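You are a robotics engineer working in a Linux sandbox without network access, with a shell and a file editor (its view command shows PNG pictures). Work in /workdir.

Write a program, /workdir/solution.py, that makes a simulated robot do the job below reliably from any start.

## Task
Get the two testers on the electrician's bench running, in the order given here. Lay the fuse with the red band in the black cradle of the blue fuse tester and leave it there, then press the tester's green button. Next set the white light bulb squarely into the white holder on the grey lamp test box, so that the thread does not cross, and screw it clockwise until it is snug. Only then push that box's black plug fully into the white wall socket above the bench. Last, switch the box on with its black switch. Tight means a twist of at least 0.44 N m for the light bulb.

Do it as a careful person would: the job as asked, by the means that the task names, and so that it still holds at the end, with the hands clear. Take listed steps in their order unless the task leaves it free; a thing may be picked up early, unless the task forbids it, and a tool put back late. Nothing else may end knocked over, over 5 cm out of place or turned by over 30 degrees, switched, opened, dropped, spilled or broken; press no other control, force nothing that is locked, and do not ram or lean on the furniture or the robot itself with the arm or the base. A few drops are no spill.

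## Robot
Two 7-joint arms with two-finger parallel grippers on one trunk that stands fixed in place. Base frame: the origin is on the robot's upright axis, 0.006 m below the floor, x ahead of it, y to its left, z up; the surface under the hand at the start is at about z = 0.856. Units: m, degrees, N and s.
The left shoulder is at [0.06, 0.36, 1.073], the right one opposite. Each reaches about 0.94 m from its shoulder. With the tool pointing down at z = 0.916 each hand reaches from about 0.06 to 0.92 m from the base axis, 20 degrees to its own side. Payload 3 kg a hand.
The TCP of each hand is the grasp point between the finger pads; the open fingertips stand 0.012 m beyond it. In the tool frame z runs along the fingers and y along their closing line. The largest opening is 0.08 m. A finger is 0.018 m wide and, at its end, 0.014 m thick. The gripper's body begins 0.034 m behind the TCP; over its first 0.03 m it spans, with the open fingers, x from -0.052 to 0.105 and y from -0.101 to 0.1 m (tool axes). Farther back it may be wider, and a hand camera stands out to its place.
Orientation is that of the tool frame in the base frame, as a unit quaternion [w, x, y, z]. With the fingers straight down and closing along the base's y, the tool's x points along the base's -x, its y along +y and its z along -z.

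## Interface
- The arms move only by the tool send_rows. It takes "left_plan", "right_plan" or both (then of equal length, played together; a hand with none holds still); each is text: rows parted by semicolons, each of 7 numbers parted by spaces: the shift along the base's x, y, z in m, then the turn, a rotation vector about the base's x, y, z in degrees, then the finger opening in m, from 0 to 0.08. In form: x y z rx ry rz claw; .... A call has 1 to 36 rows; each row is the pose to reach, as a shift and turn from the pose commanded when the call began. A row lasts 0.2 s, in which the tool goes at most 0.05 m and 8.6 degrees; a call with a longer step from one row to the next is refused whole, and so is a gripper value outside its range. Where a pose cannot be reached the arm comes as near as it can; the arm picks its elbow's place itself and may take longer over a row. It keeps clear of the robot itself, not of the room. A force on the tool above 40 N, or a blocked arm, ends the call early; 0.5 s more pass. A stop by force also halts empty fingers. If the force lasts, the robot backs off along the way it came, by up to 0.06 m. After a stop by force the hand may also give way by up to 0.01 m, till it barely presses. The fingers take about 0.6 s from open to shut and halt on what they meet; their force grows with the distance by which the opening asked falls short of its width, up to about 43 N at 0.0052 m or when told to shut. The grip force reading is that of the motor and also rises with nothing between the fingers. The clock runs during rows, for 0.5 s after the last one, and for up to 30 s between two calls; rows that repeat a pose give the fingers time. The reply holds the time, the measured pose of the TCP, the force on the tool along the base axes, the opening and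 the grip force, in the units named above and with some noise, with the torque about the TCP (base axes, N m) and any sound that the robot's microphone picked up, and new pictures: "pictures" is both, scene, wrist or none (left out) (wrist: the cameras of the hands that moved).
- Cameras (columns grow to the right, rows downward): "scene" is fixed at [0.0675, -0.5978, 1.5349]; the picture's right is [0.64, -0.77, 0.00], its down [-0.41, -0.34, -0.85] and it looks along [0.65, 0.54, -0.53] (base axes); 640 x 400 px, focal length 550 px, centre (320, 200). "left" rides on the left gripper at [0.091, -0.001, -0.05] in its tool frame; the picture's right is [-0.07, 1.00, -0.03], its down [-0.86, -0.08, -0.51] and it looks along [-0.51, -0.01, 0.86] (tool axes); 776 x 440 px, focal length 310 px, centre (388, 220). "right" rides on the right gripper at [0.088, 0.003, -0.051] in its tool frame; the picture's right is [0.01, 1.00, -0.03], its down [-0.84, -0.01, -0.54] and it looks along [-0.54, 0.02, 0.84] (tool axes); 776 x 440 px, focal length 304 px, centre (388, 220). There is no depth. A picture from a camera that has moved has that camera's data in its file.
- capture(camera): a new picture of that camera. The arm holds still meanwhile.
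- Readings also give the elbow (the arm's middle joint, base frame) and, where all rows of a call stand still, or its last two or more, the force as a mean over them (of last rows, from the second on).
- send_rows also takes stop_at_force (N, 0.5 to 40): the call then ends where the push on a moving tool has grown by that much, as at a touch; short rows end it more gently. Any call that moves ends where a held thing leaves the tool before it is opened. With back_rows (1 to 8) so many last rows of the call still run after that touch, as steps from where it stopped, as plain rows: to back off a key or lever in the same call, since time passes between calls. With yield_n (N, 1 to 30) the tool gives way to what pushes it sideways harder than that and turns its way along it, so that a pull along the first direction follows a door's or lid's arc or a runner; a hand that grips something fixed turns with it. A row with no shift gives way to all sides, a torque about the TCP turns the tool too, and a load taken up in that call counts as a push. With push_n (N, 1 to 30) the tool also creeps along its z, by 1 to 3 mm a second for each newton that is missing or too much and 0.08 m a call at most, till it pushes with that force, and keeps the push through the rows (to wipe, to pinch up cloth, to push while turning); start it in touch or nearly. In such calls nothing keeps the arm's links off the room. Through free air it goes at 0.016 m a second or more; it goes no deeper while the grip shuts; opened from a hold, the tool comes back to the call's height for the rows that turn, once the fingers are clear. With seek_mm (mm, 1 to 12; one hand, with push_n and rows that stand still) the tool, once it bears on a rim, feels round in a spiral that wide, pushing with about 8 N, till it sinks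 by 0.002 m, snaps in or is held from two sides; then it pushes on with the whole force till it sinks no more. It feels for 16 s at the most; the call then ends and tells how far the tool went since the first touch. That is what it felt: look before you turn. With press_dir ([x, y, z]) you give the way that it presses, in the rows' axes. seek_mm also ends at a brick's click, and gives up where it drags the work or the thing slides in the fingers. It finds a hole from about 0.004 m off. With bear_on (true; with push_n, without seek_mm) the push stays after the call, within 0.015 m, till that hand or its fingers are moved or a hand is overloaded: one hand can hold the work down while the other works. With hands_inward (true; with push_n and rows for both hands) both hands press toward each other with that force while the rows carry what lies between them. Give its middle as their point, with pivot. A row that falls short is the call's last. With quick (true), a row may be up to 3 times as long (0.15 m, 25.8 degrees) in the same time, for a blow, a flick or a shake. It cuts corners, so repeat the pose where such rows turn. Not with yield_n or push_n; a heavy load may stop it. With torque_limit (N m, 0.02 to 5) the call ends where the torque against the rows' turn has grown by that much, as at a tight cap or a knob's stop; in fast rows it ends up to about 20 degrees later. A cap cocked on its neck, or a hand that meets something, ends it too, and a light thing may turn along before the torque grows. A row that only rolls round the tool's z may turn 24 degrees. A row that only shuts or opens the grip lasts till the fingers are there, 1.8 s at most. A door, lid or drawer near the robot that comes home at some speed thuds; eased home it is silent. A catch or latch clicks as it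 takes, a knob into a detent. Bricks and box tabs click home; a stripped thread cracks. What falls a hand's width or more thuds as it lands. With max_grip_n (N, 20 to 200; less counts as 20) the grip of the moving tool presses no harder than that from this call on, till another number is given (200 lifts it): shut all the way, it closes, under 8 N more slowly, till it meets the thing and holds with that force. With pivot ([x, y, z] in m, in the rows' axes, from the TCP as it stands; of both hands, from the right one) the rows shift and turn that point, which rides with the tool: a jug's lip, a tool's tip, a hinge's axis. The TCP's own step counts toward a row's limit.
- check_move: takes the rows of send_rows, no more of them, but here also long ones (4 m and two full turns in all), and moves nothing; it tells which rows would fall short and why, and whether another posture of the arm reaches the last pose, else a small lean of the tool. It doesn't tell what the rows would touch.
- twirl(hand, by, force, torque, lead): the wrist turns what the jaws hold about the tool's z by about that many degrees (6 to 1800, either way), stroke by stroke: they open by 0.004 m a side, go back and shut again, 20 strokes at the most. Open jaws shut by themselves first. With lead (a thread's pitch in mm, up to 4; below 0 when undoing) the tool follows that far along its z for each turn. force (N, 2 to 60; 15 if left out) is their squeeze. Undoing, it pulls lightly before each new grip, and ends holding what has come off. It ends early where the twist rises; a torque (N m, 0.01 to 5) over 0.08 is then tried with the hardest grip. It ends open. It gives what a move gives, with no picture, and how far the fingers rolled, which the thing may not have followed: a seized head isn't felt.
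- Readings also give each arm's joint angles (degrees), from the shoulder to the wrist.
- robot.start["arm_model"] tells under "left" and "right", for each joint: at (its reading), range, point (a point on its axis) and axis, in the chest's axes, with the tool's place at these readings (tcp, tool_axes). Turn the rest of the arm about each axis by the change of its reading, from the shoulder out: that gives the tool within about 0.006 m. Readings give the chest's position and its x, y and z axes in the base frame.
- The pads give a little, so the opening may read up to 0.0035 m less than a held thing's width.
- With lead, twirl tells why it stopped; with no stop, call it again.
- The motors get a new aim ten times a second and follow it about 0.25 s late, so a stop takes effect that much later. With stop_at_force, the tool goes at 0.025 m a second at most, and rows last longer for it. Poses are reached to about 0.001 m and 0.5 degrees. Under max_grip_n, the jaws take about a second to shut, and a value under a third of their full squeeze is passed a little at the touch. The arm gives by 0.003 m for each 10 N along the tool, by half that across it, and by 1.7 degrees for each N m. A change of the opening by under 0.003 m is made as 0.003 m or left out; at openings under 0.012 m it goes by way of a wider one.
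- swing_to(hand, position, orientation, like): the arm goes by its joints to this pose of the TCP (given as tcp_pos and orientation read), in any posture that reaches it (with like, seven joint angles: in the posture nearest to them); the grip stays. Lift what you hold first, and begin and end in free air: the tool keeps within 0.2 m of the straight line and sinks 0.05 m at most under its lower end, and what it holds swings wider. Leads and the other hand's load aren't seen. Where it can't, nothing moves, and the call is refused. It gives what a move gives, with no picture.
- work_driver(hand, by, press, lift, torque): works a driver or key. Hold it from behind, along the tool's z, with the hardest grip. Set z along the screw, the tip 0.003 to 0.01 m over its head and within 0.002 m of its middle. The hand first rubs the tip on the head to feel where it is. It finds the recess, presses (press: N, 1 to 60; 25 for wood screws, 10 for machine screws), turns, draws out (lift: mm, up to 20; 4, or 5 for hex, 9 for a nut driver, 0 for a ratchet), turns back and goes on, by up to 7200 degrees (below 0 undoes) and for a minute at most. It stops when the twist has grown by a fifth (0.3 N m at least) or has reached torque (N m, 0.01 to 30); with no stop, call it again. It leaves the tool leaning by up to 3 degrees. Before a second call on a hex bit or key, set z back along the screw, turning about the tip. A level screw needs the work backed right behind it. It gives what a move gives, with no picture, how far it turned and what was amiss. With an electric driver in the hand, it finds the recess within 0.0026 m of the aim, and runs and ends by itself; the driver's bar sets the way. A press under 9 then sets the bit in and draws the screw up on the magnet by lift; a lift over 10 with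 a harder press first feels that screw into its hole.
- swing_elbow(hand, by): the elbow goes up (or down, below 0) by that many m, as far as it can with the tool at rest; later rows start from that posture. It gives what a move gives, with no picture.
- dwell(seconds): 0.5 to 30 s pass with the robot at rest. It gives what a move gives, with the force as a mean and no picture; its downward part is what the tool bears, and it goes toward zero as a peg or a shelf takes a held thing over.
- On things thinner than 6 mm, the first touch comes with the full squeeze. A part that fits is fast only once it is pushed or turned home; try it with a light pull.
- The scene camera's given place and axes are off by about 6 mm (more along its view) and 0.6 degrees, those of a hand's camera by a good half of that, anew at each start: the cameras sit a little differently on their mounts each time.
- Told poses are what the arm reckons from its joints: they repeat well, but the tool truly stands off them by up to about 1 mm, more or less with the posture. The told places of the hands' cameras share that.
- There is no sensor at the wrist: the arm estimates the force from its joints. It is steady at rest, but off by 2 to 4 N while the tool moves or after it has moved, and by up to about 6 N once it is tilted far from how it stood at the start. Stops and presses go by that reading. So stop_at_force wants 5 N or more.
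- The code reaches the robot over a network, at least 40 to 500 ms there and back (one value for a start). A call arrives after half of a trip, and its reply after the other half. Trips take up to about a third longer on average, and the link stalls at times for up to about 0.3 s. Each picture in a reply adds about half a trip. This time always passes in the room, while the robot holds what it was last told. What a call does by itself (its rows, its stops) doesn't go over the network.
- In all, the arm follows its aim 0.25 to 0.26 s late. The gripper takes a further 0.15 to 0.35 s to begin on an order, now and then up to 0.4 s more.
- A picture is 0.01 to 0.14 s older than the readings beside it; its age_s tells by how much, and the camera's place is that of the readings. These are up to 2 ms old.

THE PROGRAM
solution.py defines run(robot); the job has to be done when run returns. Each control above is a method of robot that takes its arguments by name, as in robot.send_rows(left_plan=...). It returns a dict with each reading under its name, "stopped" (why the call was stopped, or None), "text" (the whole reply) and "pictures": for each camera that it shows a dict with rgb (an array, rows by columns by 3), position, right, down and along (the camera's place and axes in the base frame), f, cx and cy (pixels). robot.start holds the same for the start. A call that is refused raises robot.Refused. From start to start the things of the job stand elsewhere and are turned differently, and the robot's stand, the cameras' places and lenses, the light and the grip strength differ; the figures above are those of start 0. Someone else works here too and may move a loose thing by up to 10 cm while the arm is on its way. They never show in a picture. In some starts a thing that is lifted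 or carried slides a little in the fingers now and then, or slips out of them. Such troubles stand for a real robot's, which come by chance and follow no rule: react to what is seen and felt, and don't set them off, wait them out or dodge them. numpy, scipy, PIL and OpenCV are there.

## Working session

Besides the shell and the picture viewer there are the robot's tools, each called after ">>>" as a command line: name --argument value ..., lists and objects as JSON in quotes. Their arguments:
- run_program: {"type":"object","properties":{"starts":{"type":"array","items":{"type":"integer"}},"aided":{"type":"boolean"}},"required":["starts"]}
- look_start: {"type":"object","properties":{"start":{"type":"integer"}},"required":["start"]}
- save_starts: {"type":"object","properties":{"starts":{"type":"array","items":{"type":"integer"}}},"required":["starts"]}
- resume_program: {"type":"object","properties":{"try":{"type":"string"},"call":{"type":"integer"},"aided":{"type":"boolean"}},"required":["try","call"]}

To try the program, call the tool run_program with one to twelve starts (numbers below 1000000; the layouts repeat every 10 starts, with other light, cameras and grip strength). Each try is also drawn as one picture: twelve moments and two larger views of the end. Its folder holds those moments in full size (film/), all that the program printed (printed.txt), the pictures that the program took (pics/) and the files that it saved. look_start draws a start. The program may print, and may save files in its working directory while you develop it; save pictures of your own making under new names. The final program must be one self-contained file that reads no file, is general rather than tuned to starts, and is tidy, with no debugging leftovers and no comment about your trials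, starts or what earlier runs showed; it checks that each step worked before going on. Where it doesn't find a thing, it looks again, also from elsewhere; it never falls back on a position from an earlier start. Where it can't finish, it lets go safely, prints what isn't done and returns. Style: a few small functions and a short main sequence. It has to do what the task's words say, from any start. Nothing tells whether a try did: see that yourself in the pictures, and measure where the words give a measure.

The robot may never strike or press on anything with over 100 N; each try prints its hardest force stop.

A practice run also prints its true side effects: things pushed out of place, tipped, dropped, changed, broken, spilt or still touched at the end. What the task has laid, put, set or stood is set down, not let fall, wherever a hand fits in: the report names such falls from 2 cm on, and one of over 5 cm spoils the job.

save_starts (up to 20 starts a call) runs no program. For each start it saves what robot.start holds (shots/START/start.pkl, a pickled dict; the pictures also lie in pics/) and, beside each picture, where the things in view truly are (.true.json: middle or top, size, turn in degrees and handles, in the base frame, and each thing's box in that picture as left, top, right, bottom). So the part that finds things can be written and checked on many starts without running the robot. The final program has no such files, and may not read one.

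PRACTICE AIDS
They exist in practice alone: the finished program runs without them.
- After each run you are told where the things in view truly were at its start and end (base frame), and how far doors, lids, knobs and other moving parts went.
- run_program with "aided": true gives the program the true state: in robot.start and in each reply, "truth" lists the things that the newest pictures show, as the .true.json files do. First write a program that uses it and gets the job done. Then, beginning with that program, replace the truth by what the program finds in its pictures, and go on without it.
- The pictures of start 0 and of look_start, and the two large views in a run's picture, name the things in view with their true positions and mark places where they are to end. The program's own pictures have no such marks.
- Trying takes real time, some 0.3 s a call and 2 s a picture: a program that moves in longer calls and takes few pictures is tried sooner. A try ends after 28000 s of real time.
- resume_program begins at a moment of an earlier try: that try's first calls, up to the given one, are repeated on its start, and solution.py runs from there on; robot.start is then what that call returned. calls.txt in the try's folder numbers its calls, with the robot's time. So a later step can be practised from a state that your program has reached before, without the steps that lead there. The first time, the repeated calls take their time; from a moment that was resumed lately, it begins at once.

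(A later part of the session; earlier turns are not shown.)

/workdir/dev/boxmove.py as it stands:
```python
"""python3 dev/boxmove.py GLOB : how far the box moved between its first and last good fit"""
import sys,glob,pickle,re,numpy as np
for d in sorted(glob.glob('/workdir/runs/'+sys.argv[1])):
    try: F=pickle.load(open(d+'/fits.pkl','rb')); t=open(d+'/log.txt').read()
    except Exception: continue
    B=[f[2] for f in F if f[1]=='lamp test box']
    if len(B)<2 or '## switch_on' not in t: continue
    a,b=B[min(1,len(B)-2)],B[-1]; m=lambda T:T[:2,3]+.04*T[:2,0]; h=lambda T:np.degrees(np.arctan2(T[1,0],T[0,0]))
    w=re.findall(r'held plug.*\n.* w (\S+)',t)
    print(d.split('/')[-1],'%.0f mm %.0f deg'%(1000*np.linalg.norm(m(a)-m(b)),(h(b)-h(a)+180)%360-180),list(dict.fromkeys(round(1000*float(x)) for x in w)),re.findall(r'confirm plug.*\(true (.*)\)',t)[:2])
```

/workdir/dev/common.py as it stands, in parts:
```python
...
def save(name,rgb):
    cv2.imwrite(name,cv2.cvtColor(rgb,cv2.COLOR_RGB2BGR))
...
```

View /tmp/m.png

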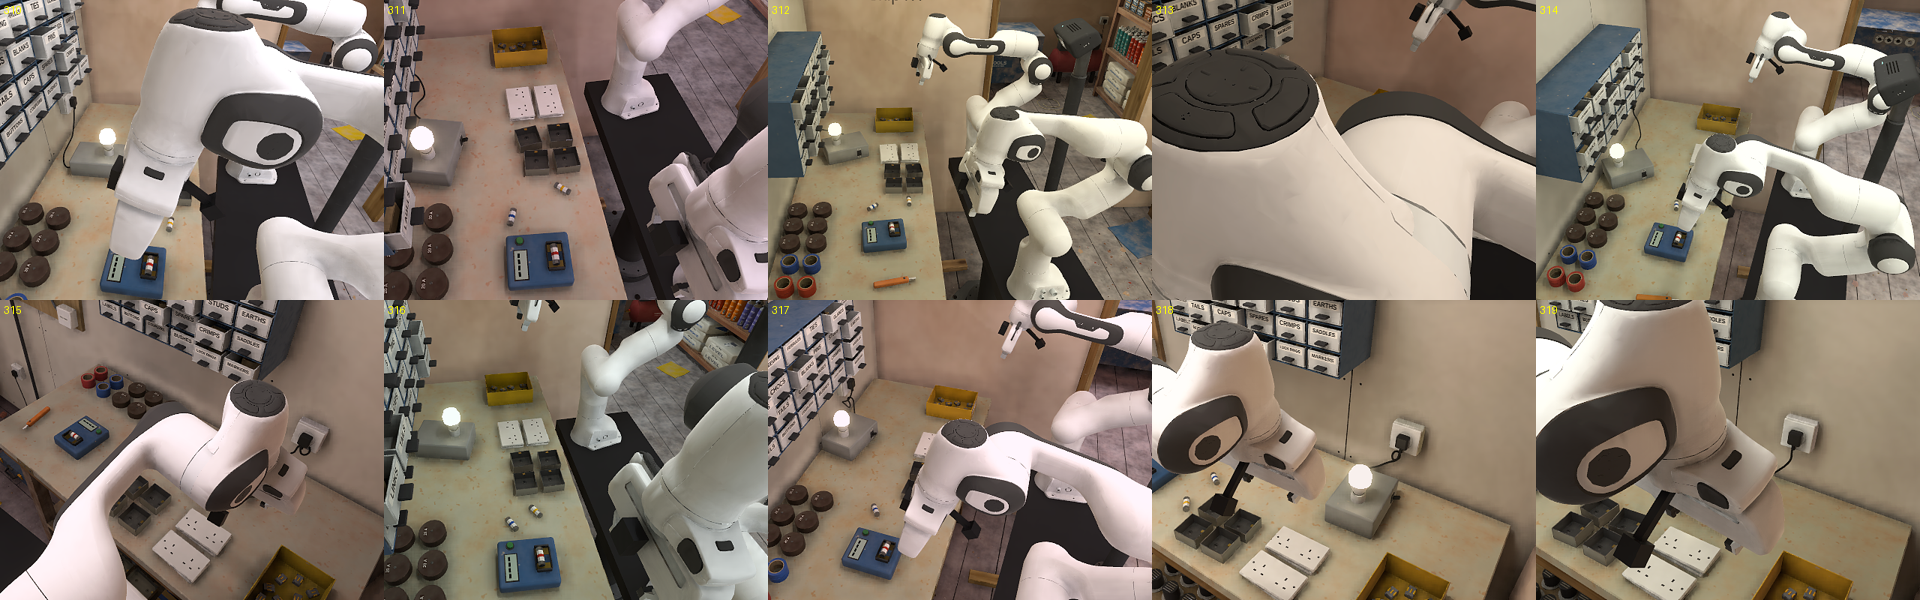

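View /workdir/runs/083_start317/film.png

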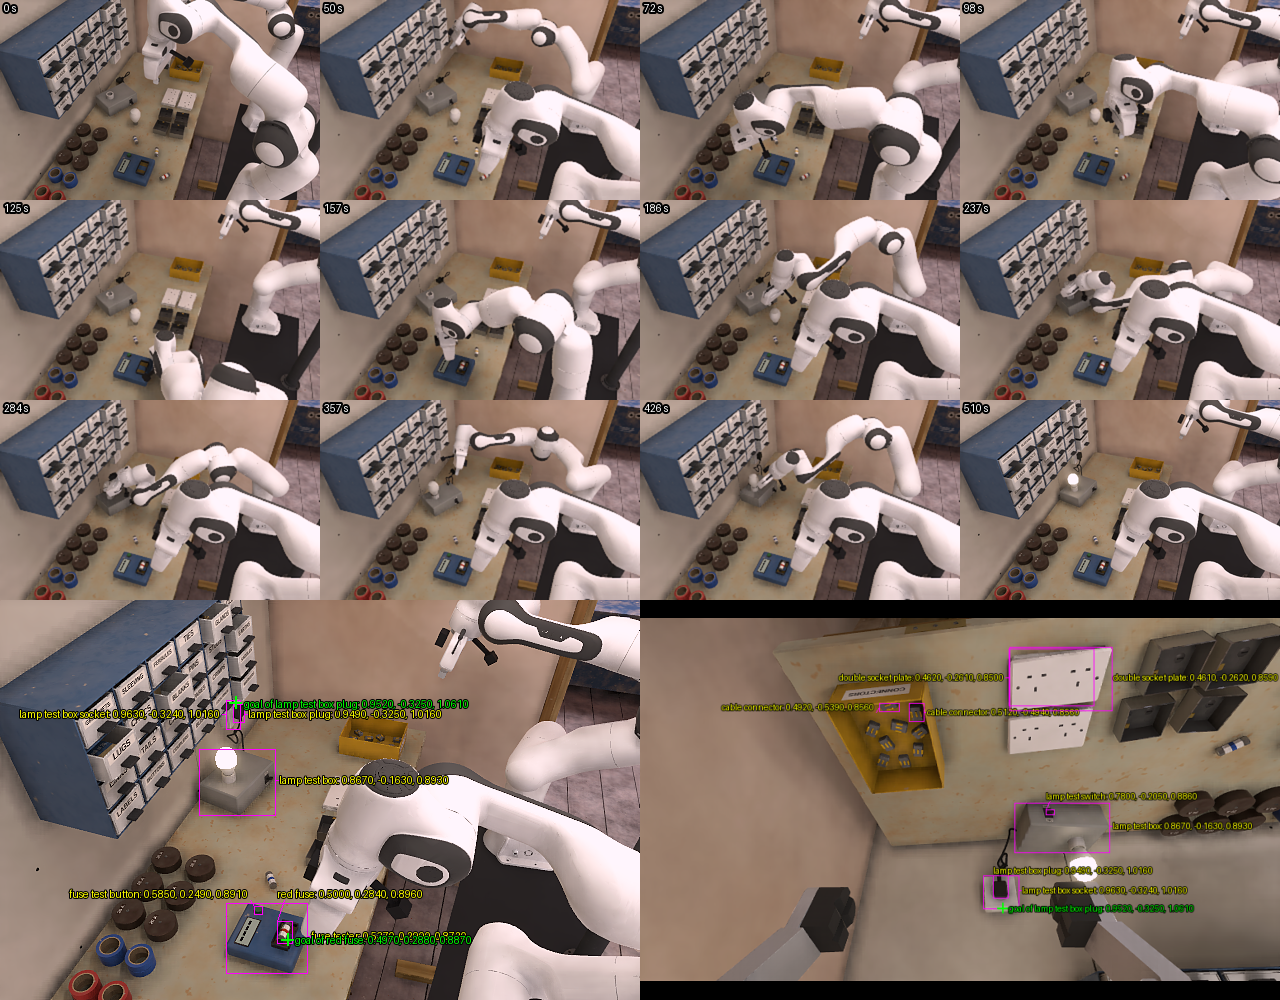

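```bash
cd /workdir && python3 - <<'E'
from PIL import Image, ImageDraw
W=Image.new('RGB',(1920,400))
for i,n in enumerate((313,315,319)):
    im=Image.open(f'runs/083_start{n}/film.png').convert('RGB').crop((640,600,1280,1000)); ImageDraw.Draw(im).text((4,4),str(n),fill='yellow'); W.paste(im,(640*i,0))
W.save('/tmp/m.png')
E
python3 dev/boxmove.py '0[67]*7' 2>&1 | tail -12 | cut -c1-200
```

```text
060_start27 27 mm 4 deg [40] ['-17 9']
061_start107 35 mm 6 deg [40] ['-19 16']
064_start117 94 mm 8 deg [40] ['-21 21']
069_start137 92 mm 21 deg [40] ['-20 15']
073_start147 62 mm 23 deg [40] ['-20 18']
076_start217 65 mm 21 deg [40] ['-20 17']
```

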